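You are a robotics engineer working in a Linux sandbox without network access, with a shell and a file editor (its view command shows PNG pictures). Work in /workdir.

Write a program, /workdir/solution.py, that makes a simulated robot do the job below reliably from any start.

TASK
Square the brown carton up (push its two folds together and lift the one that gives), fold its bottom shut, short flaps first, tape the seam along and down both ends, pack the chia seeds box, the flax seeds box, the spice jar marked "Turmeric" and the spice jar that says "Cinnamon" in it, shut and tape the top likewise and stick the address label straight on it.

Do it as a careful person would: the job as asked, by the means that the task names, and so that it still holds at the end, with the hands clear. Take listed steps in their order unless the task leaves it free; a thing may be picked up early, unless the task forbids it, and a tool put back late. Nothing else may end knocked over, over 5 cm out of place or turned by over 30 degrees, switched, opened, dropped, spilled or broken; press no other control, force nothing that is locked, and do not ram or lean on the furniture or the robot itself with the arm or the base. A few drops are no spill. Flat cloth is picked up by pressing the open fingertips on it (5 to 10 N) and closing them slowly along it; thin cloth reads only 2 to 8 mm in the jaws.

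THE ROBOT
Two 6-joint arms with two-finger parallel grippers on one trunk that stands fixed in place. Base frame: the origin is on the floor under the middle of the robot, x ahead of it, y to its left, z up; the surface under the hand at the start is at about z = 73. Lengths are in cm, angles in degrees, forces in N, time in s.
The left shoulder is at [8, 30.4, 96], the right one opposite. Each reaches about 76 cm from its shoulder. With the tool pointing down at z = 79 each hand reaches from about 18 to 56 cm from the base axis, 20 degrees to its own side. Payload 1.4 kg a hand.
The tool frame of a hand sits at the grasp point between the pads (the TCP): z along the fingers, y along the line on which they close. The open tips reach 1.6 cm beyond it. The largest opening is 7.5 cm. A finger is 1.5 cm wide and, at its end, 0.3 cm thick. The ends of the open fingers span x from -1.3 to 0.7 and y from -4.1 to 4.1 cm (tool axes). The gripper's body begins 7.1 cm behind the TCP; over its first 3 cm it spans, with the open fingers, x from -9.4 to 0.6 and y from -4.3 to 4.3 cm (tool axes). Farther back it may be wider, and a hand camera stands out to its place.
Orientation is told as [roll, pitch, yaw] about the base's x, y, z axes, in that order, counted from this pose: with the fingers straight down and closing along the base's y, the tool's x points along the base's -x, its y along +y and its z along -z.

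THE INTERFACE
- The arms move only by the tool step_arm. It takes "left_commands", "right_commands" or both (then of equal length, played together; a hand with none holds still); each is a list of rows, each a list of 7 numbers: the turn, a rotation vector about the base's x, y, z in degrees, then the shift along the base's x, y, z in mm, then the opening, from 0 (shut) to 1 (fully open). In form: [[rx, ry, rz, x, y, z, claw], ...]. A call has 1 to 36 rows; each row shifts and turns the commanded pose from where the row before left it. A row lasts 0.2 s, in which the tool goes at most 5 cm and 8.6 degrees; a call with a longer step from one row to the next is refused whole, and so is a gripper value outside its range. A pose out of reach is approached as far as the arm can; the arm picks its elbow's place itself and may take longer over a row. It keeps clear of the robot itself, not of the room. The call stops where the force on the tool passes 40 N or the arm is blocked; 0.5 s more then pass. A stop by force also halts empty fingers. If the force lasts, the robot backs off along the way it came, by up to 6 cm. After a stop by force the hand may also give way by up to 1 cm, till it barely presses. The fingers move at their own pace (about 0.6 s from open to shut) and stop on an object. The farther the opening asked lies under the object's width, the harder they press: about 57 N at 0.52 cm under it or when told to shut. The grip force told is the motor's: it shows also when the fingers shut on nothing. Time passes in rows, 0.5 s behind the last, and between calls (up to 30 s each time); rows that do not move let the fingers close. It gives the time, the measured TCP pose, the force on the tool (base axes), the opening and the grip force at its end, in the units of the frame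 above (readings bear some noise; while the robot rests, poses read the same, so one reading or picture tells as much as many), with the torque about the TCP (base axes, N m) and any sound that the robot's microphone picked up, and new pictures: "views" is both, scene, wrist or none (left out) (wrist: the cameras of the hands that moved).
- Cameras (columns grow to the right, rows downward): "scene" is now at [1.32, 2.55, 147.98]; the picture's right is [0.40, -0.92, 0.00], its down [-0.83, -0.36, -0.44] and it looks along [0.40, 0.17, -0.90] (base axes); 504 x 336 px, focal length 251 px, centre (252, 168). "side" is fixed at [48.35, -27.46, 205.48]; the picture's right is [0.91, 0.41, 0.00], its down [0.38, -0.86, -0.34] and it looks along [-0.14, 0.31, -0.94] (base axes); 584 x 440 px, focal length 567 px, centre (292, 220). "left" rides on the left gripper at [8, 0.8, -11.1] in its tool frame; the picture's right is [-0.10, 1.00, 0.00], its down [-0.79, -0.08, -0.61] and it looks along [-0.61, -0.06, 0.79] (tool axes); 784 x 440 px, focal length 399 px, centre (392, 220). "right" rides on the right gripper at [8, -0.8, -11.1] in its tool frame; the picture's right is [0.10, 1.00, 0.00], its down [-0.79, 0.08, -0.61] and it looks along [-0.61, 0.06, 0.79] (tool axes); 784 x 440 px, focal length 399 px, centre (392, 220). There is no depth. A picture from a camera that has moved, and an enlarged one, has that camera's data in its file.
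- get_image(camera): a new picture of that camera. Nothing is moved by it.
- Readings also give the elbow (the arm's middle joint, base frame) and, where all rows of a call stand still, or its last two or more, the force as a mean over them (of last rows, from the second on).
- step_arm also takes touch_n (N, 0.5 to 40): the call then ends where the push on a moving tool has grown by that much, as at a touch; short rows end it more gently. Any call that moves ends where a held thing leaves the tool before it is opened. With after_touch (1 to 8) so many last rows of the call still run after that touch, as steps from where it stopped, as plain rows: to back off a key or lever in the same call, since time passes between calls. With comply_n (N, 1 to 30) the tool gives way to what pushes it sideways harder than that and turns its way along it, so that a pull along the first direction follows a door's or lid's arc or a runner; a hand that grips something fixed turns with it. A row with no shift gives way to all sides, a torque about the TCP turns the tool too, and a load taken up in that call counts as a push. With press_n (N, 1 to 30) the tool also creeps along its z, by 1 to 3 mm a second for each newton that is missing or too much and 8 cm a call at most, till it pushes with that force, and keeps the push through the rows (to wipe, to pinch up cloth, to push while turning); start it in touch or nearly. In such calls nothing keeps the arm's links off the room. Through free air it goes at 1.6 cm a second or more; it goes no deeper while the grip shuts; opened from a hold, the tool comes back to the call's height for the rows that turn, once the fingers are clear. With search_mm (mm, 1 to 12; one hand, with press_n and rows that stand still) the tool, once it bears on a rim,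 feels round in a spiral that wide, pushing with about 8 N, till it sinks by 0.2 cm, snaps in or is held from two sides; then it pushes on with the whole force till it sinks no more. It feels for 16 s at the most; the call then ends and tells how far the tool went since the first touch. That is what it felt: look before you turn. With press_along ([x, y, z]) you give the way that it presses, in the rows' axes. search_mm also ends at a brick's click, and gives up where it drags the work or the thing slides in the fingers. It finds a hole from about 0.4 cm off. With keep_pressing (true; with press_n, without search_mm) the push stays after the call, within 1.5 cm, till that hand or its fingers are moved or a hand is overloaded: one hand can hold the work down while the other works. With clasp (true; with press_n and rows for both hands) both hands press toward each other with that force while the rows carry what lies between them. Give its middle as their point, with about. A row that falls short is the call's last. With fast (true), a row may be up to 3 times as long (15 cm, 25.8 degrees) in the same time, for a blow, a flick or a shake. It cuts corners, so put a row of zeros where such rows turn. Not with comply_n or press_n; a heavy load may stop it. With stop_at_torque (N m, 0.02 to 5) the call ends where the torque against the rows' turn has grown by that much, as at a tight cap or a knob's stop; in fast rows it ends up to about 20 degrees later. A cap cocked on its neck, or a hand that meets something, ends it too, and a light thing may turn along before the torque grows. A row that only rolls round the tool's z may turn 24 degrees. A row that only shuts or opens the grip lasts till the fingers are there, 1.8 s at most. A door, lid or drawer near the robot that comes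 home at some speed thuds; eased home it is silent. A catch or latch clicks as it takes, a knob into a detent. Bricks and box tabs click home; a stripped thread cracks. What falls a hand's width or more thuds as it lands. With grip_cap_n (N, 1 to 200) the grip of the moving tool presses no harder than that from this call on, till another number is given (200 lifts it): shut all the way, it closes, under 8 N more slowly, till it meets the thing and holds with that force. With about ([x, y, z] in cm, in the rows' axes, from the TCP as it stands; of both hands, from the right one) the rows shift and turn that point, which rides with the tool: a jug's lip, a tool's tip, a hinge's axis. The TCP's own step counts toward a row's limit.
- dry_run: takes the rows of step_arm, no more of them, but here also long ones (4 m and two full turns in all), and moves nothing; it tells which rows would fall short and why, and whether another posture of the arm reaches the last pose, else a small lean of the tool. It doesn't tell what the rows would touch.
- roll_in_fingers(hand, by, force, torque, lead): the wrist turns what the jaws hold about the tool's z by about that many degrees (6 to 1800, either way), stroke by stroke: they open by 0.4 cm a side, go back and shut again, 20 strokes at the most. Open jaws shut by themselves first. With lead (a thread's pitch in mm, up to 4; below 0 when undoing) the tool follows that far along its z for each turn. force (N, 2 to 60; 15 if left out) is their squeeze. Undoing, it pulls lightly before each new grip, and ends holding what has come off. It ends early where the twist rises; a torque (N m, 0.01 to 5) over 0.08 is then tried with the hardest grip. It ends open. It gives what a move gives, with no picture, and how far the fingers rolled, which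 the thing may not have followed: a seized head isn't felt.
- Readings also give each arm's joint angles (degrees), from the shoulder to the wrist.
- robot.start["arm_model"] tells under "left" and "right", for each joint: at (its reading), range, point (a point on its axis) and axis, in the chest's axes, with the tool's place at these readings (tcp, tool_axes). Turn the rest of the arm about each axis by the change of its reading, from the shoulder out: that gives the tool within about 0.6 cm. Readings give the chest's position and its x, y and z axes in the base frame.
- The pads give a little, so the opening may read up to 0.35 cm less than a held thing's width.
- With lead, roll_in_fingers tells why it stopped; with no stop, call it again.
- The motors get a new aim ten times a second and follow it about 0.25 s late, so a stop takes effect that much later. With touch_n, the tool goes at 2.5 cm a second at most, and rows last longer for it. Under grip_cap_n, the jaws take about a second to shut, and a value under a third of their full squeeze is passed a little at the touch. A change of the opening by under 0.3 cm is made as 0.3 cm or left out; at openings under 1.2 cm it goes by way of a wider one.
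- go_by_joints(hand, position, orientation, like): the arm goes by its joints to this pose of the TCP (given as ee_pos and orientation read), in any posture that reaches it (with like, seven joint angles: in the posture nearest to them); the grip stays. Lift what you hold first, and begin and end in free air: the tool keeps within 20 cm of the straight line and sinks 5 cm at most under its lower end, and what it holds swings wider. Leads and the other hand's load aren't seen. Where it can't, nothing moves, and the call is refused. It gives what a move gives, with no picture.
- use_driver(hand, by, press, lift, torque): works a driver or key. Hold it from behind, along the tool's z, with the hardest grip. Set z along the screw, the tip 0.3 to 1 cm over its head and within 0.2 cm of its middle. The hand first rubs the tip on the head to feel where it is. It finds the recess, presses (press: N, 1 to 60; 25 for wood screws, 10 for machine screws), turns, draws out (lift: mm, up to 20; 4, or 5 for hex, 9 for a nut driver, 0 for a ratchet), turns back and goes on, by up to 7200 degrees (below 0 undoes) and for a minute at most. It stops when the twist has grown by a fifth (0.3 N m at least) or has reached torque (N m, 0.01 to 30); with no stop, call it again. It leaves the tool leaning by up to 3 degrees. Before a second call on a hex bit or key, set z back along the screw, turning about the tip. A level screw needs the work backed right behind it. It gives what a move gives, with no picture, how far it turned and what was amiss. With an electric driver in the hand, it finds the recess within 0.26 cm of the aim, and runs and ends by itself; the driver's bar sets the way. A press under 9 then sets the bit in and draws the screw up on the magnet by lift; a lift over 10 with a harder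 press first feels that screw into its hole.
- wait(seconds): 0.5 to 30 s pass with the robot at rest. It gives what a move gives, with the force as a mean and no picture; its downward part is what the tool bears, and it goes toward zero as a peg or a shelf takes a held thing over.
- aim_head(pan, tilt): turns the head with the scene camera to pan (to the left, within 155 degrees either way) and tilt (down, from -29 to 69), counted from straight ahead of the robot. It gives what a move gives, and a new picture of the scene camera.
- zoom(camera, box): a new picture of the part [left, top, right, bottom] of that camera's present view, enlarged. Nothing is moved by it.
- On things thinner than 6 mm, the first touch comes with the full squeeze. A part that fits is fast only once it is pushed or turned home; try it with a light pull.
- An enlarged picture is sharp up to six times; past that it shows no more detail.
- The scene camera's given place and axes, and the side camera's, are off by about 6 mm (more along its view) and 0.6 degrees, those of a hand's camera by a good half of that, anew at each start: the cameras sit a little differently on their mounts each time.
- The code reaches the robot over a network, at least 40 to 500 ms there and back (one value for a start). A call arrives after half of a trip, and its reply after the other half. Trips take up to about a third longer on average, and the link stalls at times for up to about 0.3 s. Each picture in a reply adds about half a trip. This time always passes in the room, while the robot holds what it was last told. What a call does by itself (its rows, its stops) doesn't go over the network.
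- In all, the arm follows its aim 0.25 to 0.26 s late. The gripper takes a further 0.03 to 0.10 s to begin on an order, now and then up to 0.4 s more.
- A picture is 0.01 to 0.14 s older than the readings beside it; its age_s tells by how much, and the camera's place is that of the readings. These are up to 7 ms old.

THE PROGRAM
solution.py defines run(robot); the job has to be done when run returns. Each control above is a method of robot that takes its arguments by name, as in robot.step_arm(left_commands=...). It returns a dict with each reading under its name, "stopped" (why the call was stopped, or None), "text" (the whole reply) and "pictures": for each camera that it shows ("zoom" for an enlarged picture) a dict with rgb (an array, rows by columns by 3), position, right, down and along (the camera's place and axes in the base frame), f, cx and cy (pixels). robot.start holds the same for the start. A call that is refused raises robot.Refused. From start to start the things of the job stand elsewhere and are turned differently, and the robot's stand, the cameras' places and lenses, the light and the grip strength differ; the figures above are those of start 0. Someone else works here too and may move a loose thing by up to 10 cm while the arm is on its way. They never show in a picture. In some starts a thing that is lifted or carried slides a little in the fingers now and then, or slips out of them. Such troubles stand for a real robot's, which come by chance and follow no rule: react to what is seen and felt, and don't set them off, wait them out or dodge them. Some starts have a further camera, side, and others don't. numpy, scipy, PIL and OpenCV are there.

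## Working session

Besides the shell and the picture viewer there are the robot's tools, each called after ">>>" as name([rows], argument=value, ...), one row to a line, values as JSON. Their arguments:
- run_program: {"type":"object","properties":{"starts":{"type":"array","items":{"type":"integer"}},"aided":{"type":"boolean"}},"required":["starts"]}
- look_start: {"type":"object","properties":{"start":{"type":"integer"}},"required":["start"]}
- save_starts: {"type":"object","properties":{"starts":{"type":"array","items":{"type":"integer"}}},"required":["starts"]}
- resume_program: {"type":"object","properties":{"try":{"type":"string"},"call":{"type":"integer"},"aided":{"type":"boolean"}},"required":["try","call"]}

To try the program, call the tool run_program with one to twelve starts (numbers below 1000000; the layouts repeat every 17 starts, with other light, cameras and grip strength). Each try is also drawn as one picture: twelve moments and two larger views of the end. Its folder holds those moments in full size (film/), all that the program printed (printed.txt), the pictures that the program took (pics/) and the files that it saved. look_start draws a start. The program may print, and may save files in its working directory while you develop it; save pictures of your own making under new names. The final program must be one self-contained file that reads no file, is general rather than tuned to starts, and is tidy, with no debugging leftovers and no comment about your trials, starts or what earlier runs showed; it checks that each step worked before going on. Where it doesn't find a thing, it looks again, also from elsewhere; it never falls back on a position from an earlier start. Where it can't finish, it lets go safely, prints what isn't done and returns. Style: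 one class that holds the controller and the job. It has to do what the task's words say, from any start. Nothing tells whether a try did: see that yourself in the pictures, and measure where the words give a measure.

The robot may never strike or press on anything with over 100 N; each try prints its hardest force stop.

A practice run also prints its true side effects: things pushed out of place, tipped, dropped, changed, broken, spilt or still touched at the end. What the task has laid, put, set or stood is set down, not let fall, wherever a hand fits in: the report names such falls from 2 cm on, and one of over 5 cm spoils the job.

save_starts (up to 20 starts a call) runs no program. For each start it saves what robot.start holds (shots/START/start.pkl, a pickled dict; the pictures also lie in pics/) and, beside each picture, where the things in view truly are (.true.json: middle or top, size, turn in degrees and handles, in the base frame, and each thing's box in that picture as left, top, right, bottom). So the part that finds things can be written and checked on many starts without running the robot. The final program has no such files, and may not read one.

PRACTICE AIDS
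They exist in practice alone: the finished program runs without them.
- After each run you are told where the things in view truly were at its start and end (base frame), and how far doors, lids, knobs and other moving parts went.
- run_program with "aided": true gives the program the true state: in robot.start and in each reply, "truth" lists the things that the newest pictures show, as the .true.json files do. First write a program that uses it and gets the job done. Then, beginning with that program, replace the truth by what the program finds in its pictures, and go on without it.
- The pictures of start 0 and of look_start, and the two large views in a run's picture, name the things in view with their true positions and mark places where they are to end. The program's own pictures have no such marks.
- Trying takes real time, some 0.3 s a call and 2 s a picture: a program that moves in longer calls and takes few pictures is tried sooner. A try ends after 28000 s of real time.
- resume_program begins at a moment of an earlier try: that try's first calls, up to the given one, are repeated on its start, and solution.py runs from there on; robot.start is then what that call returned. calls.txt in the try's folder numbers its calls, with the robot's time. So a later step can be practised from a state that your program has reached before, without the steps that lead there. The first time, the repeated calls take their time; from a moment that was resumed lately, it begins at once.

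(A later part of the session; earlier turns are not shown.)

```bash
cd /workdir && cat > /tmp/e.py <<'E'
from tools.ed import sub
sub('src/l_label.py','''        yaw -= np.clip(yaw, -3, 3)  # seen from the side, a label that hangs unevenly looks turned by that much
''','''        yaw *= np.interp(abs(yaw), (3, 11), (0, 1))  # seen from the side, a label that hangs unevenly looks a little turned
''')
E
PYTHONPATH=. python3 /tmp/e.py; cat src/h_carry.py src/i_fold.py
```

```text
    # ------------------------------------------------------------ moving the carton between two fingertips

    def carry_carton(self, frames, axle):
        """Tilts the carton through poses with a fingertip on each end wall; axle is their middle in the carton's frame.

        The hands turn along for most of the way; for the rest the carton swings about the fingertips.
        """
        frames = np.concatenate([frames[:1], frames[:1], frames, frames[-1:], frames[-1:]])
        gaps = np.r_[3.5, 2.2, np.full(len(frames) - 4, .25), 2.2, 3.5]
        lifts = np.r_[4, np.zeros(len(frames) - 2), 4]
        panels = moving_panels([dict(self.carton, frame=frame) for frame in frames])
        obstacles = self.obstacles(['carton']) + list(panels.values())
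        yaws = np.unwrap(yaw_of(frames), period=360)
        tilts = np.degrees(np.arccos(frames[:, 2, 2].clip(0, 1)))
        lean, swing, roll, lag, turned = grid([30, 42, 54, 66], [15, 35, 55, 75], np.arange(0, 360, 30), [0, .4], [90, 75, 60, 45])
        ways, other = {}, ()
        for hand, side in SIDE.items():
            points = axle - np.outer(side * (LENGTH / 2 + BOARD + gaps), X)
            tips = (frames[:, :3, :3] @ points[..., None])[..., 0] + frames[:, :3, 3] + np.outer(lifts, Z)
            grips = tool(np.outer(side * sin(lean), X) - np.outer(cos(lean), Z), -Y, np.zeros(3)) @ turn(Z, roll)
            headings = turn(Z, yaws - np.outer(lag, yaws - yaws[-1])) @ turn(X, swing[:, None] - np.minimum(tilts, turned[:, None]))
            cost = abs(lean - 45) / 50 + abs(swing - 45) / 150 + lag / 2 + np.interp(turned, (45, 60, 90), (.8, .2, 0))
            ways[hand] = self.choose('take hold of the carton', hand, shift(tips) @ headings @ grips[:, None],
                                     obstacles, cost, opening=0, tips=6, other=other)
            other = self.along(hand, ways[hand], 0)
        for hand, way in ways.items():
            self.travel(hand, way[0], 0, hold=0)
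        self.confirm_carton()
        pushes = {hand: [pushing(place, 6 * SIDE[hand] * frame[:3, 0]) for place, frame in zip(way[2:-2], frames[2:-2])]
                  for hand, way in ways.items()}
        self.follow({hand: way[1:3] for hand, way in ways.items()}, step=.8)
        self.follow({hand: way[:1] for hand, way in pushes.items()}, hold=2)
        self.follow(pushes, step=1, hold=2)
        self.follow({hand: way[-3:] for hand, way in ways.items()}, step=1)

    def tumble_carton(self, x, y):
        """Tips the standing carton a quarter turn away from the robot and sets it down at a place."""
        start = self.carton['frame']
        level = turn(Z, wrap(-90 - yaw_of(start))) @ start
        tilts, lifts = [0, 12, 24, 36, 48, 60, 70, 80, 90], [.8, 1, 1, 1, 1, .6, 0, -.3, -.3]
        middles = np.interp(tilts, (0, 60, 90), (min(start[0, 3], x), x - 2.5, x))
        frames = [shift(lift * Z) @ resting(self.carton, turn(Y, tilt) @ level, middle, y)
                  for tilt, lift, middle in zip(tilts, lifts, middles)]
        self.carry_carton(np.array([start, shift(.8 * Z) @ start, *frames]), -2.5 * Y)
        self.carton = tipped(dict(self.carton, frame=level), x, y)

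    # ------------------------------------------------------------ holding the carton by a flap

    def flap_grips(self, hand, wall, states, gap, aside=0., brush=0.):
        """Rows of poses that take an upper flap between the fingers, go with it through states and leave it.

        The hand comes in so far aside of the flap's first place, and may brush other flaps by so much.
        Returns the rows, their rating and where they grip.
        """
        half = (WIDTH if wall % 2 else LENGTH) / 2
        places = np.r_[1 - half, np.linspace(2 - half, half - 2, 9), half - 1]
        place, depth, lean, side = grid(places, [3.7, 4.5, 5.2], np.arange(-75, 76, 7.5), [1, -1])
        along = np.outer(sin(lean), X) - np.outer(cos(lean), Z)
        middle = np.column_stack([place, np.full(len(place), -BOARD / 2), depth])
        grips = tool(along, np.cross(np.outer(side, Y), along), middle + TIP * along)
        flap = box(np.eye(4), (-half, -BOARD, -HEIGHT), (half, 0, FLAP))
        free = (box_distance(apply(grips, HAND_BALLS[:, :3]), flap) - HAND_BALLS[:, 3]).min(1) > .4
        free &= abs(place + TIP * sin(lean)) < half - 2.2 + 2 * (abs(place) < half - 1.5)
        backs = np.arange(3, 14, .5)
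        drawn = apply(grips[:, None] @ shift(-backs[:, None] * Z), FINGER_BALLS[:, :2] @ np.array([X, Z]))
        too_near = (box_distance(drawn, flap) - FINGER_BALLS[:, 2]).min(-1) < (2 if lying(self.carton) else 1)
        back = backs[too_near.sum(1).clip(0, len(backs) - 1)]
        states = [states[0], states[0], *states, states[-1], states[-1]]
        flaps = np.array([flap_frame(state, wall, state['upper'][wall]) for state in states])
        flaps[:2] = flaps[:2] @ shift(aside * Y)
        ways = flaps @ grips[free, None]
        ways[:, [0, -1]] = ways[:, [0, -1]] @ shift(-back[free, None, None] * Z)
        panels = [panel for name, panel in moving_panels(states).items() if name != ('upper', wall)]
        openings = np.r_[gap, gap, np.full(len(states) - 4, BOARD), 2, 2]
        rating = self.rate(hand, ways, self.obstacles(['carton']), opening=openings, tips=4)
        hopeful = rating > -.2
        rating[hopeful] = np.minimum(rating[hopeful], self.rate(hand, ways[hopeful], panels, opening=openings, tips=4, other=()) + brush)
        return ways, rating, place[free], depth[free], lean[free]

    def take_flap(self, hand, way, gap):
        self.travel(hand, way[0], gap, hold=0)
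        self.confirm_carton()
        self.move(hand, way[1], step=1.2)
        self.move(hand, way[2], opening=0, step=.3, hold=5, grip_cap_n=25)
        if not .08 < self.width(hand) < .7:
            self.leave_flap(hand, way[1::-1], gap)
            raise Trouble('did not get hold of the flap')

    def leave_flap(self, hand, way, gap=2.):
        self.move(hand, way[-2], step=1, hold=0)
        self.grip(hand, gap, hold=2)
        self.move(hand, way[-1], step=1.5, hold=0)

    def carton_grips(self, hand, wall, states):
        """Ways to hold the carton by a long flap through states, their rating and cost, and the opening to come in with.

        The flap of a lying carton is bent up a little, as the wrist cannot come in level.
        """
        gap = 4.4 if lying(self.carton) else 2.6
        for bend in (10, 15, 20) if lying(self.carton) else (0,):
            bent = [dict(state, upper=state['upper'] - bend * (abs(state['frame'][2, 2]) < .1) * np.eye(4)[wall])
                    for state in states]
            ways, rating, along, depth, _ = self.flap_grips(hand, wall, bent, gap, 4.5 * sin(bend))
            if rating.max() > .3:
                break
        return ways, rating, abs(along) / 20 + depth / 5, gap

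    def stand_up(self, x, y, yaw):
        """Lifts the lying carton by its uppermost near flap and stands it on its far end."""
        start = self.carton['frame']
        twist = wrap(yaw - yaw_of(start))
        share = np.linspace(0, 1, 10)[1:]
        middles = start[:2, 3] + np.outer(share**2, (x, y) - start[:2, 3])
        frames = [shift(1.5 * Z) @ resting(self.carton, turn(Z, twist * t**2) @ turn(start[:3, 0], -90 * t) @ start, *middle)
                  for t, middle in zip(share, middles)]
        states = [dict(self.carton, frame=frame) for frame in (start, *frames, shift(-1.7 * Z) @ frames[-1])]
        ways, rating, cost, gap = self.carton_grips('left', uppermost(self.carton), states)
        way = ways[self.best('stand the carton up', rating, cost, lambda k: {'left': ways[k]})]
        self.take_flap('left', way, gap)
        self.move('left', *way[3:-2], step=1.5, hold=2)
        self.carton = dict(self.carton, frame=shift(.2 * Z) @ states[-1]['frame'])
        self.leave_flap('left', way)

    def lead_carton(self, offset, twist):
        """Leads the standing carton by one of its long flaps through as much of a shift and a turn as a hand can."""
        holds = []
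        for share in 1, .6, .35:
            states = [moved(self.carton, t * np.r_[offset, 0], t * twist) for t in np.linspace(0, share, 6)]
            for hand, wall in itertools.product(SIDE, (NEAR, FAR)):
                grips = self.carton_grips(hand, wall, states)
                holds.append((min(grips[1].max(), .6) + share / 3, hand, states[-1], grips))
            if max(hold[0] for hold in holds) > .6:
                break
        _, hand, last, (ways, rating, cost, gap) = max(holds, key=lambda hold: hold[0])
        way = ways[self.best('move the carton', rating, cost, lambda k: {hand: ways[k]})]
        self.take_flap(hand, way, gap)
        self.move(hand, *shift(.3 * Z) @ way[3:-2], step=1, hold=2)
        self.carton = last
        self.leave_flap(hand, way)

    def free_place(self, x, y, yaw):
        """The place nearest to a wished one at which the carton stands clear of the trays and the table's edge."""
        u, v = grid(np.linspace(-1, 1, 7), np.linspace(-1, 1, 7))
        rim = np.column_stack([u * (LENGTH / 2 + BOARD), v * (WIDTH / 2 + BOARD), 0 * u])
        places = np.column_stack(grid(x + np.arange(-4, 12, .5), y + np.arange(-14, 10, .5), [yaw]))
        room = np.minimum(self.floor_room(places, rim), apply(standing(*places.T), rim)[..., 0].min(1) - self.table_edge)
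        return places[np.argmin(np.linalg.norm(places[:, :2] - (x, y), axis=1) + 20 * np.maximum(2.2 - room, 0))]

    def place_carton(self, x, y, yaw):
        """Brings the standing carton to a place; once it is shut, it need not be as close."""
        shut = self.carton['upper'].min() > 78
        for attempt in range(5):
            start = self.carton['frame']
            offset, twist = (x, y) - start[:2, 3], wrap(yaw - yaw_of(start), 180)
            slack = 1.5 + .3 * attempt + .8 * shut
            if np.linalg.norm(offset) < 1.2 * slack and abs(twist) < 3.5 * slack:
                self.face_carton(yaw)
                return
            if shut:
                self.drag_carton(np.r_[start[:2, 3], yaw_of(start)] + np.linspace(0, np.r_[offset, twist], 9))
            else:
                self.lead_carton(offset, twist)
            self.check_carton(flaps=8 * (self.carton['upper'] > 10) * (not shut))
        raise Trouble('could not bring the carton to its place')

    def face_carton(self, yaw):
        """Names the standing carton's walls so that its yaw is near the given one."""
        carton = self.carton
        if abs(wrap(yaw_of(carton['frame']) - yaw)) > 90:
            self.carton = dict(moved(carton, yaw=180), upper=np.roll(carton['upper'], 2), lower=np.roll(carton['lower'], 2))

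    # ------------------------------------------------------------ folding the flaps

    def with_flaps(self, angles, *walls):
        """The carton's states with these upper flaps at each of the angles."""
        chosen = np.isin(range(4), walls)
        return [dict(self.carton, upper=np.where(chosen, angle, self.carton['upper'])) for angle in angles]

    def fold_short_flaps(self, limit):
        """Pushes both short flaps in at once, so that the pushes cancel, as far as the limit allows."""
        first = self.carton['upper'][[RIGHT, LEFT]].min()
        pushed = np.linspace(first, limit, 10)
        angles = np.r_[first - 25, first - 25, pushed, np.linspace(limit, .55 * limit, 4)[1:], .55 * limit]
        lifts = np.r_[5, np.zeros(len(angles) - 2), 7]
        panels = moving_panels(self.with_flaps(np.maximum(angles, first), RIGHT, LEFT))
        lean, slant, roll = grid([20, 28, 35, 45], [-.1, .15, .35], [0, 30, -30, 60, -60, 90, -90, 180])
        ways, pushes, other = {}, {}, ()
        for hand, wall in ('left', LEFT), ('right', RIGHT):
            flaps = flap_frame(self.carton, wall, angles)
            inwards = wall_frames(self.carton)[wall][:3, 1]
            along = np.outer(sin(lean), inwards) - np.outer(cos(lean), Z) + np.outer(slant, self.carton['frame'][:3, 1])
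            tips = apply(flaps, (0, -.7, 5.3)) + np.outer(lifts, Z)
            grips = tool(along, -inwards, np.zeros(3)) @ turn(Z, roll)
            ways[hand] = self.choose('fold the short flaps', hand, shift(tips) @ grips[:, None],
                                     self.obstacles(['carton']) + list(panels.values()),
                                     abs(lean - 35) / 40 + abs(slant - .15) + abs(sin(roll)) / 2, opening=0, tips=8, other=other)
            other = self.along(hand, ways[hand], 0)
            forces = 4.5 * np.minimum((pushed - first) / 20, 1)[:, None] * flaps[2:12, :3, 1]
            pushes[hand] = [pushing(frame, force) for frame, force in zip(ways[hand][2:], forces)]
        for hand, way in ways.items():
            self.travel(hand, way[0], 0, hold=0)
        self.confirm_carton()
        self.follow({hand: way[1:2] for hand, way in ways.items()}, step=1.5)
        self.follow(pushes, step=.8)
        self.call('wait', seconds=8)
        self.follow({hand: way[12:] for hand, way in ways.items()}, step=1.5)
        self.carton, = self.with_flaps([.63 * limit], RIGHT, LEFT)

    def hold_short_flaps(self):
        """Presses both short flaps down with the open right fingers, on the near side of the seam. Returns the way out."""
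        across, lean, side = grid([-1.6, -2.2, -2.8], [10, 16, 22, 28], [1, -1])
        grips = tool(np.outer(sin(lean), Y) - np.outer(cos(lean), Z), np.outer(side, Y), np.outer(across, Y))
        ways = carton_top(self.carton) @ shift(np.outer([9, 4, 2, -.6], Z)) @ grips[:, None]
        panels = carton_panels(self.with_flaps([120], RIGHT, LEFT)[0])
        way = self.choose('hold the short flaps', 'right', ways, self.obstacles(['carton']) + list(panels.values()),
                          abs(across + 2.8) + abs(lean - 22) / 20, opening=FULL_OPENING, tips=2, other=())
        self.park('left')
        self.travel('right', way[0], FULL_OPENING, hold=0)
        self.move('right', way[1], way[2], pushing(way[3], -7 * Z), step=.8, hold=2)
        self.carton, = self.with_flaps([92], RIGHT, LEFT)
        return way[2::-1]

    def turn_flap(self, hand, wall, ways, rating, cost, gap, torque):
        """Pinches a flap and turns it about its crease, on which the hand presses; it is held a while to take the bend."""
        crease = flap_frame(self.carton, wall, 0)

        def turns(way):
            at = apply(np.linalg.inv(way[2]) @ crease, apply(np.linalg.inv(crease), way[2][:3, 3])[0] * X)
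            return [pushing(frame, -down * Z, at, -share * torque * crease[:3, 0])
                    for frame, down, share in zip(way[2:], [6] * 6 + [3, 0], [0] + [1] * 5 + [.4, 0])]

        way = ways[self.best('fold a flap', rating, cost, lambda k: {hand: [*ways[k], *turns(ways[k])]})]
        self.take_flap(hand, way, gap)
        self.move(hand, *turns(way)[:6])
        self.call('wait', seconds=6)
        self.move(hand, *turns(way)[6:])
        self.leave_flap(hand, way)

    def tuck_short_flap(self, wall):
        """Bends a short flap in between the long ones, where it keeps the open tube from shearing."""
        states = self.with_flaps(np.r_[np.linspace(self.carton['upper'][wall], 52, 6), 42, 30], wall)
        ways, rating, along, depth, lean = self.flap_grips('right', wall, states, 3.2)
        self.turn_flap('right', wall, ways, rating, abs(along) / 20 + depth / 5 + abs(lean) / 200, 3.2, 24)
        self.carton = states[-1]

    def spread_long_flap(self, wall):
        """Bends a long flap outwards a little; while it leans in, its ends bar the way of the short ones."""
        states = self.with_flaps(np.r_[np.linspace(self.carton['upper'][wall], -24, 6), -15, -6], wall)
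        ways, rating, along, depth, _ = self.flap_grips('left', wall, states, 2.6)
        self.turn_flap('left', wall, ways, rating, abs(along) / 20 + depth / 5, 2.6, -30)
        self.carton = states[-1]

    def fold_long_flap(self, wall):
        """Takes a long flap by its left end and turns it down."""
        first = self.carton['upper'][wall]
        gap = 3.2 if first < 20 else 2.4
        states = [dict(state, upper=np.maximum(state['upper'], (-90, 105, -90, 105)))
                  for state in self.with_flaps(np.r_[np.linspace(first, 75, 6), 60, 45], wall)]
        ways, rating, along, depth, lean = self.flap_grips('left', wall, states, gap, brush=.3)
        rating = np.where((abs(along) > 5) & (along * lean < 0), rating, -1)
        if self.carton['upper'][(wall + 2) % 4] < 20:
            cost = depth / 8 - abs(along) / 2 - abs(lean) / 15  # keeps the gripper's body beyond the other flap's end
        else:
            cost = depth / 4 + abs(abs(along) - 7) / 10 + abs(abs(lean) - 62) / 60
        self.turn_flap('left', wall, ways, rating, cost, gap, 35)
        self.carton, = self.with_flaps([42], wall)

    def shut_short_flaps(self):
        """Folds both short flaps until they stay bent in far enough for the long ones to go over them."""
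        for _ in range(8):
            if self.carton['upper'][[RIGHT, LEFT]].min() > 48:
                return
            if abs(wrap(yaw_of(self.carton['frame']) + 87, 180)) > 22:
                self.place_carton(*self.free_place(*FOLDING_PLACE))
            self.face_carton(-90)
            upright = [wall for wall in (RIGHT, LEFT) if self.carton['upper'][wall] < 16]
            leaning = [wall for wall in (NEAR, FAR) if self.carton['upper'][wall] > (1.5 if self.whim else 3.7)]
            if upright and leaning:
                self.spread_long_flap(leaning[0])
            elif upright and self.carton['lower'].min() < 80:
                self.tuck_short_flap(upright[0])
            else:
                self.fold_short_flaps(102)
            self.check_carton(flaps=(4, 12, 4, 12))
        raise Trouble('the short flaps do not stay in')

    def shut_long_flaps(self):
        """Turns the carton for taping and folds the long flaps over the short ones."""
        for _ in range(7):
            self.place_carton(*self.free_place(*TAPING_PLACE))
            near, right, far, left = self.carton['upper']
            if min(near, far) > 28 and near + far > 68:
                return
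            if min(right, left) < 72 and max(near, far) < 20:
                way_out = self.hold_short_flaps()
                self.fold_long_flap(FAR)
                self.move('right', *way_out)
            else:
                self.fold_long_flap(NEAR if near < far else FAR)
            self.check_carton(flaps=(5, 6, 5, 6))
        raise Trouble('the long flaps do not stay in')
```

```bash
cd /workdir && cat src/j_tape.py; sed -n 36,200p src/k_pack.py
```

```text
    # ------------------------------------------------------------ taping

    def roller_way(self, path):
        """Waypoints for the gun. A row has the roller's place along the seam and over it, the tilt and the push."""
        along, over, tilt, push_along, push_up = np.array(path, float).T
        top, held = carton_top(self.carton), self.load['right']['frame']
        frames = (top @ shift(np.outer(along, X) + np.outer(over, Z)) @ turn(Y, tilt) @ pose(np.column_stack([-Z, X, -Y]))
                  @ shift(-ROLLER) @ np.linalg.inv(held))
        pushes = np.outer(push_along, top[:3, 0]) + np.outer(push_up, Z)
        return [pushing(frame, push, apply(held, ROLLER)) for frame, push in zip(frames, pushes)]

    def roller_place(self):
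        """Where the roller is along the seam, across it and over it."""
        return apply(np.linalg.inv(carton_top(self.carton)) @ self.hand_pose('right') @ self.load['right']['frame'], ROLLER)

    def gun_sweep(self, way):
        """The balls that the right arm and the gun pass through on a way."""
        centres, radii = self.along('right', np.array([frame for frame, _ in way]))
        return centres.reshape(-1, 3), np.tile(radii, len(way))

    def hold_long_flaps(self, other):
        """Presses both long flaps shut with the left fingers near the seam's left end. Returns their pose."""
        angles, openings = np.array([45, 60, 75, 90]), [7.5, 7.5, 6.8, 4.9, 3.8, 3.4]
        heights = np.r_[9, 6, 4.6 * cos(angles) + .1]
        lean, side = grid([35, 45, 55], [1, -1])
        grips = tool(np.outer(sin(lean), X) - np.outer(cos(lean), Z), -np.outer(side, X), np.zeros(3))
        aside = 3.2 * (sin(self.carton['upper'][NEAR]) - sin(self.carton['upper'][FAR]))
        tips = np.column_stack([np.full(6, -5), aside * np.array([1, 1, 1, .5, 0, 0]), heights])
        way = self.choose('hold the long flaps', 'left', carton_top(self.carton) @ shift(tips) @ grips[:, None],
                          self.obstacles(['carton']), abs(lean - 45) / 20, opening=np.array(openings), other=other)
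        self.travel('left', way[0], FULL_OPENING, hold=0)
        self.move('left', way[1], step=1.2)
        for frame, angle, opening in zip(way[2:], angles, openings[2:]):
            self.move('left', pushing(frame, -16 * sin(angle) * Z), opening=opening)
        picture = self.look(corners(slab(carton_top(self.carton), (LENGTH, WIDTH, FLAP))))
        if any(flute_angle(picture, self.carton, wall, .055) is not None for wall in (NEAR, FAR)):
            raise Trouble('the long flaps did not shut')
        self.carton, = self.with_flaps([90], NEAR, FAR)
        return way[-1]

    def hold_edge(self, gun_way):
        """Moves the left fingertips from the seam to the far edge of the carton's top, and presses there. Returns their pose."""
        place, lean, heading, roll = grid([-6, -2, 2, 6], [30, 45, 58], [-90, -65, -40, -15, 10], [0, 45, -45, 90, -90, 180])
        ahead = np.column_stack([cos(heading), sin(heading), 0 * heading])
        grips = tool(ahead * sin(lean)[:, None] - np.outer(cos(lean), Z), -ahead, np.outer(place, X) + (WIDTH / 2 - .9) * Y)
        ways = carton_top(self.carton) @ shift([(0, 0, 3.5), (0, 0, .3)]) @ (grips @ turn(Z, roll))[:, None]
        cost = abs(lean - 30) / 40 + abs(place) / 15 + abs(sin(roll)) / 5
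        above, down = self.choose('steady the carton', 'left', ways, self.obstacles(), cost,
                                  lambda k: {'left': [pushing(ways[k, 1], -16 * Z)] * len(gun_way) + [ways[k, 0]], 'right': gun_way},
                                  opening=0, tips=4, other=self.gun_sweep(gun_way))
        seam = self.aim['left'][0]
        self.move('left', seam, shift(3.5 * Z) @ seam)
        self.travel('left', above, 0, hold=0)
        self.move('left', down, pushing(down, -16 * Z), step=1)
        return down

    def roll_tape(self, path, backing=None, leeway=2.8, **options):
        """Leads the roller along a path, against the left hand's hold if given. Returns what was heard."""
        ways = {'right': self.roller_way(path)}
        if backing is not None:
            along = carton_top(self.carton)[:3, 0]
            ways['left'] = [pushing(backing, -16 * Z - .7 * row[3] * along) for row in path]
        self.heard = ''
        self.follow(ways, **{'step': .6, 'hold': 2, **options})
        self.note('roll', self.roller_place(), self.heard.replace('heard:', '')[:24])
        if np.linalg.norm(self.roller_place()[::2] - path[-1][:2]) > leeway:
            raise Trouble('the roller got stuck')
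        return self.heard

    def tape_right_end(self, backing):
        """Rolls up the right end wall and over its edge. Returns where along the seam it has felt that wall."""
        end, on = ROLLER_END, ROLLER_RADIUS
        for low in -4.1, -3.3:
            self.roll_tape([(end + 2, low, 5, 0, 0)], step=1.5)
            sounds = self.roll_tape([(end, low, 5, 0, 0), (end, low, 5, -5, 0)], backing, hold=3)
            wall = self.roller_place()[0] - .3
            sounds += self.roll_tape([(end, -.6, 5, -5, 0)], backing)
            wall = max(wall, self.roller_place()[0])
            clear = max(wall, end) + .7
            self.roll_tape([(wall, -.6, 5, 0, 0), (clear, -.6, 5, 0, 0)], backing, step=.8)
            if 'rip' in sounds and 'snap' not in sounds:
                break
        for inside in wall - 2.7, wall - 4:
            self.roll_tape([(clear, 2, 5, 0, 0), (inside, 2, 5, 0, 0), (inside, on - .7, 5, 0, 0)], step=.8)
            if self.roller_place()[0] < wall - 2:
                break
        self.roll_tape([(inside - 1, on, 5, 0, -6)])
        if self.roller_place()[2] < .1:
            raise Trouble('the roller slipped off the edge')
        return wall

    def tape_seam(self):
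        """Runs tape up the right end wall, along the seam and down the left end wall, and cuts it there."""
        end, on, low = ROLLER_END, ROLLER_RADIUS, -4.5
        start = [(end + 2, -4, 5, 0, 0), (end, -4, 5, -5, 0), (end + .7, 2, 5, 0, 0), (end - 3, on, 5, 0, -6)]
        along = [(1, on, 0, 0, -6), (-4, on, -20, 0, -6), (-7, on, -45, 0, -6), (-8.3, on, -58, 0, -5)]
        down = [(-end, -1.2, -58, 0, 0), (-end, -1.2, -58, 5, 0), (-end, low, -58, 5, 0)]
        cut = [(-end, low, tilt, 5, 0) for tilt in (-38, -31, -24, -17)]
        away = [(-end - 3, low + 1, -38, 0, 0), (-end - 3, 4, -38, 0, 0)]

        def over(beyond):
            return [(-8.5, 1.6, -58, 0, 0), (beyond, 1.6, -58, 0, 0), (beyond, -1.2, -58, 0, 0)]

        self.travel('right', self.roller_way([(end + 5.5, -3, 5, 0, 0)])[0][0], hold=3)
        self.measure_gun()
        backing = self.hold_long_flaps(self.gun_sweep(self.roller_way(start + along[:1])))
        beyond = min(self.tape_right_end(backing) - 2 * end - .4, -end - .6)
        self.roll_tape(along[:1])
        level = self.roller_place()[2]
        backing = self.hold_edge(self.roller_way(along + over(beyond - 1) + down + cut[:2] + away))
        self.roll_tape(along[1:], backing, leeway=5)
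        if self.roller_place()[2] > level - 1.5:  # else it has rolled over the edge by itself
            for farther in 0, 1:
                self.roll_tape(over(beyond - farther)[farther:], backing)
                if self.roller_place()[2] < level - .9:
                    break
            sunk = np.array([0, np.clip(self.roller_place()[2] - level + 2.1, 0, 1.2), 0, 0, 0])
            self.roll_tape(np.array([over(beyond - farther)[-1], *down[:2]]) - sunk, backing, hold=3)
        self.roll_tape(down[2:], backing)
        for row in cut:
            if 'snap' in self.roll_tape([row], backing):
                break
        self.roll_tape([(*row[:3], 0, 0), *away], backing, step=1.5, hold=0)
        self.move('left', backing, shift(4 * Z) @ backing, hold=0)
        self.park('left')

    def is_taped(self):
        """Whether the flaps lie shut and the seam and the end wall that the head sees show the colour of tape."""
        if self.carton['upper'][[NEAR, FAR]].min() < 78:
            return False
        top = carton_top(self.carton)
        self.clear_view(corners(slab(top, (LENGTH + 2, WIDTH, 0))))
        picture = self.look(corners(box(top, (-12, -8, -6), (12, 8, 0))), 4)

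        def blueness(points):
            return tones(sample(picture['rgb'], project(picture, apply(top, points))[None])[0])[:, 1]

        def strip(across):
            return blueness(np.column_stack(grid(np.linspace(-8, 8, 17), across, [-.3])))

        def tail(across):
            return blueness(np.column_stack(grid([-LENGTH / 2 - BOARD], across, np.linspace(-1.2, -3.6, 5))))

        self.note('tape', np.array([np.median(part(across)) for part in (strip, tail) for across in ([-.8, .8], [-5, 5])]))
        return all(np.mean(part([-.8, .8]) < np.median(part([-5, 5])) - .3) > .7 for part in (strip, tail))

    def tape_shut(self):
        """Tapes the seam, lays the gun down and looks whether the tape holds the flaps."""
        if not self.is_taped():
            self.shut_long_flaps()
            self.fetch_gun()
            self.tape_seam()
            self.lay_gun(self.gun_rest)
            self.check_carton(*self.with_flaps([42], NEAR, FAR), skew=0, flaps=(6, 0, 6, 0))
            if not self.is_taped():
                raise Trouble('the tape does not hold the seam')
        self.carton = dict(self.carton, upper=np.full(4, 90.), taped=True)
        return {'rating': min(taking[first], lowering[last]), 'hand': hand, 'grip': grip, 'take': takes[first],
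                'lowering': lowering[last], 'lowered': lowered[last], 'cost': cost[last] + upside_down[first]}

    def packing_plans(self, name):
        """Ways to stand one of the goods in its place in the carton. Over the flaps it may be tilted for more reach.

        On a second try the last jar swings in from the end wall, which clears its place should the other have fallen.
        """
        jar, swings = name in JARS, [0, 10, 13] if self.whim and name == JARS[-1] else [0]
        heading, inset, tilt, swing = grid([-90, -80, -102, -115] if jar else [-90], [0, .25], [0, 15, 28, 40], swings)
        along, across = PLACES[name]
        places = carton_top(self.carton) @ standing(along - np.sign(along) * inset, across, heading, -HEIGHT)
        lifts, shares = np.array([HEIGHT + FLAP + 1.2, 13, 9, 5, 2.5, 0]), np.array([1, .85, .65, .45, .28, .12])
        swung = turn(self.carton['frame'][:3, 1], np.outer(swing, [0, .5, 1, 1, 1, 0]), 14 * Z) @ pose(places[:, None, :3, :3])
        obstacles = self.obstacles(['table', name] + [('lower', wall) for wall in range(4)])
        plans = []
        for hand, side in SIDE.items():
            axis = np.cross(unit((places[0, :3, 3] - (6, 30 * side, 0)) * (1, 1, 0)), Z)
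            lowered = shift(np.outer(lifts, Z) + places[:, None, :3, 3]) @ turn(axis, np.outer(tilt, shares), 6.5 * Z) @ swung
            plans += [self.goods_plan(hand, name, goods_grip(self.sizes[name], lean, offset), lowered, obstacles,
                                      tilt / 500 + inset / 2 - swing / 12 + abs(lean - 15) / 200 + offset**2 / 10)
                      for lean, offset in zip(*grid(np.arange(0, 41, 5), [0] if jar else [1.1, 1.5, 2]))]
        return plans

    def free_spots(self, name, hand):
        """Free spots near one of the goods that are handy for a hand: x, y, the heading from its shoulder, and a cost."""
        x, y = grid(np.arange(self.table_edge + 4, 60, 1.), np.arange(-25, 45, 1.))
        points = np.column_stack([x, y, 0 * x + TABLE + 5])
        tray, half = self.solids['trays'][0]
        off_rim = abs(box_distance(points, (tray, half + 99 * Z)))
        room = np.min([box_distance(points, solid) for solid in self.obstacles(['table', 'trays', 'robot', name])], 0)
        offsets = points - (6, 30 * SIDE[hand], 0)
        radius, heading = np.hypot(*offsets.T[:2]), np.degrees(np.arctan2(offsets[:, 1], offsets[:, 0]))
        in_carton = np.linalg.norm(points - self.carton['frame'][:3, 3], axis=1) < 15
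        cost = np.maximum(radius - 38, 30 - radius) + 9 * (np.maximum(6 - room, 0) + np.maximum(4 - off_rim, 0) + 9 * in_carton)
        best = np.argsort(cost + np.hypot(x - self.things[name][0], y - self.things[name][1]) / 3)[:36:3]
        return np.column_stack([x, y, heading, cost / 50])[best]

    def standing_plans(self, name, spots, twists, grips):
        """Ways to stand one of the goods on one of some spots, turned by one of some twists, with one of some grips."""
        index, twist = grid(range(len(spots)), twists)
        x, y, heading, cost = spots[index].T
        frames = standing(x, y, heading + twist, self.floor_at(x, y)) @ np.linalg.inv(own_foot(self.sizes[name]))
        lowered, obstacles = shift(np.outer([8, 2.5, 0], Z)) @ frames[:, None], self.obstacles(['table', 'trays', name])
        return [self.goods_plan(hand, name, goods_grip(self.sizes[name], lean, 0, side), lowered, obstacles,
                                cost + abs(lean - 15) / 200) for hand in SIDE for lean, side in grips]

    def stand_goods_up(self, name):
        """Stands one of the goods that has fallen over up again, and looks for it anew."""
        spots = np.vstack([self.free_spots(name, hand) for hand in SIDE])
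        plans = self.standing_plans(name, spots, np.arange(0, 360, 30), list(zip(*grid([25, 35, 45, 55], [1, -1]))))
        plan = self.best_plan(f'stand the {name} up', plans)
        self.note('stand up', name, plan['hand'], plan['rating'], plan['take'][-1, :3, 2], plan['lowered'][-1, :3, 3])
        self.carry_goods(name, plan['hand'], plan['grip'], plan['take'], plan['lowered'])
        self.park()
        self.dropped[name] = THINGS[name][2]
        self.find_things([name], self.overview())
        if fallen(self.sizes[name]):
            raise Trouble(f'the {name} does not stand')

    def pack(self, name):
        """Takes one of the goods and stands it in the carton, by way of a handier spot if need be."""
        if fallen(self.sizes[name]):
            self.stand_goods_up(name)
        for attempt in range(2):
            plans = self.packing_plans(name)
            direct = attempt or max(plan['rating'] for plan in plans) > .15
            if not direct:
                spots = self.free_spots(name, max(plans, key=lambda plan: plan['lowering'])['hand'])
                twists = np.arange(0, 360, 15) if name in JARS else [0, 180, 15, 195, -15, 165]
                plans = self.standing_plans(name, spots, twists, [(lean, 1) for lean in range(-45, 46, 15)])
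            plan = self.best_plan('pack the ' + name, plans)
            self.note(name, direct, plan['hand'], plan['rating'], plan['grip'][:3, 2], plan['lowered'][-1, :3, 3])
            self.carry_goods(name, plan['hand'], plan['grip'], plan['take'], plan['lowered'])
            if direct:
                self.packed[name], self.solids[name] = np.linalg.inv(self.carton['frame']) @ plan['lowered'][-1], []
                self.check_packed(name, plan['hand'])
                self.settle_packet(name, plan)
                return

    def check_packed(self, name, hand):
        """Takes the hand away and measures the carton and, if the head can see it, the thing just put in."""
        self.park(hand)
        self.check_carton(skew=0, flaps=3)
        if name not in JARS:
            place = self.carton['frame'] @ self.packed[name]
            picture = dict(self.look(corners(slab(place, self.sizes[name]))), solids=carton_solids(self.carton))
            guesses = [(*apply(place, offset * X)[:2], yaw_of(place)) for offset in np.arange(-.8, 3, .8)]
            values, quality = fit_best([picture], lambda v: packet_model(v, place[2, 3], self.sizes[name]), guesses,
                                       (.5, .5, 4), blurs=(.35, .18, .08))
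            self.note('packed', apply(np.linalg.inv(self.carton['frame']), np.r_[values[:2], 0])[:2], values[2] - yaw_of(place), quality)
            if quality > .2:
                self.packed[name] = np.linalg.inv(self.carton['frame']) @ standing(*values, place[2, 3])

    def settle_packet(self, name, plan):
        """Slides a packet towards the far wall if it has come down so near that the jar in front of it would not fit."""
        hand, planned = plan['hand'], plan['lowered']
        for _ in range(2):
            short = PLACES[name][1] - self.packed[name][1, 3]
            if short < .4:
                return
            ahead = short * self.carton['frame'][:3, 1]
            moved_by = (self.carton['frame'] @ self.packed[name] - planned[-1])[:3, 3] * (1, 1, 0)
            way = shift(moved_by + .7 * ahead) @ planned @ plan['grip']
            self.travel(hand, way[0], 5.4, hold=1)
            correction = self.steer(hand, way, step=1.2)
            self.grip(hand, 0, hold=7, grip_cap_n=10)
            pushed = shift(ahead + .1 * Z) @ way[-1] @ correction
            self.move(hand, pushing(pushed, ahead / short), step=.4, hold=3)
            self.let_go(hand, pushed, way)
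            self.packed[name] = shift(short * Y) @ self.packed[name]
            self.check_packed(name, hand)

    def carry_goods(self, name, hand, grip, take, lowered):
        size, way = self.sizes[name], lowered @ grip
        self.park(OTHER[hand])
        self.travel(hand, take[1], jaws_for(size), hold=2)
        take = shift(self.check_thing(name, hand)) @ take
        self.steer(hand, [take[1], shift(1.3 * Z) @ take[2], take[2]])
        self.grip(hand, 0, hold=7, grip_cap_n=20 if name in JARS or fallen(size) else 16)
        self.note('width', self.width(hand), self.fingertip(hand) - apply(take[2], TIP * Z))
        if abs(self.width(hand) - size[1] + .1) > .5:
            raise Trouble('did not get hold of the ' + name)
        self.load[hand], self.solids[name] = dict(goods_load(size, grip), name=name, taken=take[2]), []
        self.move(hand, take[0], step=1.2, hold=0)
        self.travel(hand, way[0], hold=1)
        correction = self.steer(hand, [*way[:-1], shift(.9 * Z) @ way[-1]], step=1.2)
        self.move(hand, shift(-.2 * Z) @ way[-1] @ correction, step=.5, hold=2)
        self.note('down', self.fingertip(hand) - apply(way[-1], TIP * Z))
        self.load[hand], self.solids[name] = None, [slab(lowered[-1], size)]
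        foot = lowered[-1] @ own_foot(size)
        self.things[name] = np.r_[foot[:2, 3], yaw_of(foot)]
        self.let_go(hand, way[-1] @ correction, way)

    def let_go(self, hand, frame, way):
        """Opens a hand a little at a pose, lifts it straight off the thing and takes it back along the way it came."""
        self.move(hand, frame, opening=self.width(hand) + 1, hold=3)
        self.move(hand, shift(2.5 * Z) @ frame, step=.6)
        self.move(hand, *way[-3::-1][:3], hold=0)
```

```bash
cd /workdir && cat dev/all.py && cat > /tmp/e.py <<'E'
from tools.ed import sub
sub('src/j_gun.py','''from the head's view of it. Returns how well it fits."""''','''from the head's view of it."""''')
sub('src/j_gun.py','''        self.load['right'] = gun_load(np.linalg.inv(changed(values)))
        return quality
''','''        if quality < .1:
            raise Trouble('the tape gun is not in the hand as it should be')
        self.load['right'] = gun_load(np.linalg.inv(changed(values)))
''')
E
grep -h "^   gun \[" runs/{083,087,098,100,108}*/log.txt | awk '{print $NF}' | sort -n | head -8 | tr '\n' ' '; grep -n "measure_gun" src/*.py
```

```text
def run(robot):
    import sys
    out = sys.stdout; sys.stdout = open('log.txt', 'w', buffering=1)
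    b = Dev(robot)
    try: b.do_job(); b.park(); keep('end', b.look(carton_top(b.carton)[None, :3, 3], 5))
    except Exception: traceback.print_exc(file=sys.stdout)
    sys.stdout = out; L = open('log.txt').read().splitlines()
    print(*[l[:90] for l in dict.fromkeys(l for l in L if 'TROUBLE' in l)][:4], L[-1][:90], sep='\n')
0.33 0.37 0.38 0.38 0.39 0.39 0.39 0.41 src/j_gun.py:40:    def measure_gun(self):
src/j_tape.py:106:        self.measure_gun()
```

```bash
cd /workdir && PYTHONPATH=. python3 /tmp/e.py && ./build dev/allm.py && python3 tools/mock3.py dev/allm.py 3 2>&1 | tail -2 && ./build dev/all.py
```

```text
The carton is packed, taped and labelled.
3 mock ok t=1180 cpu=17
```

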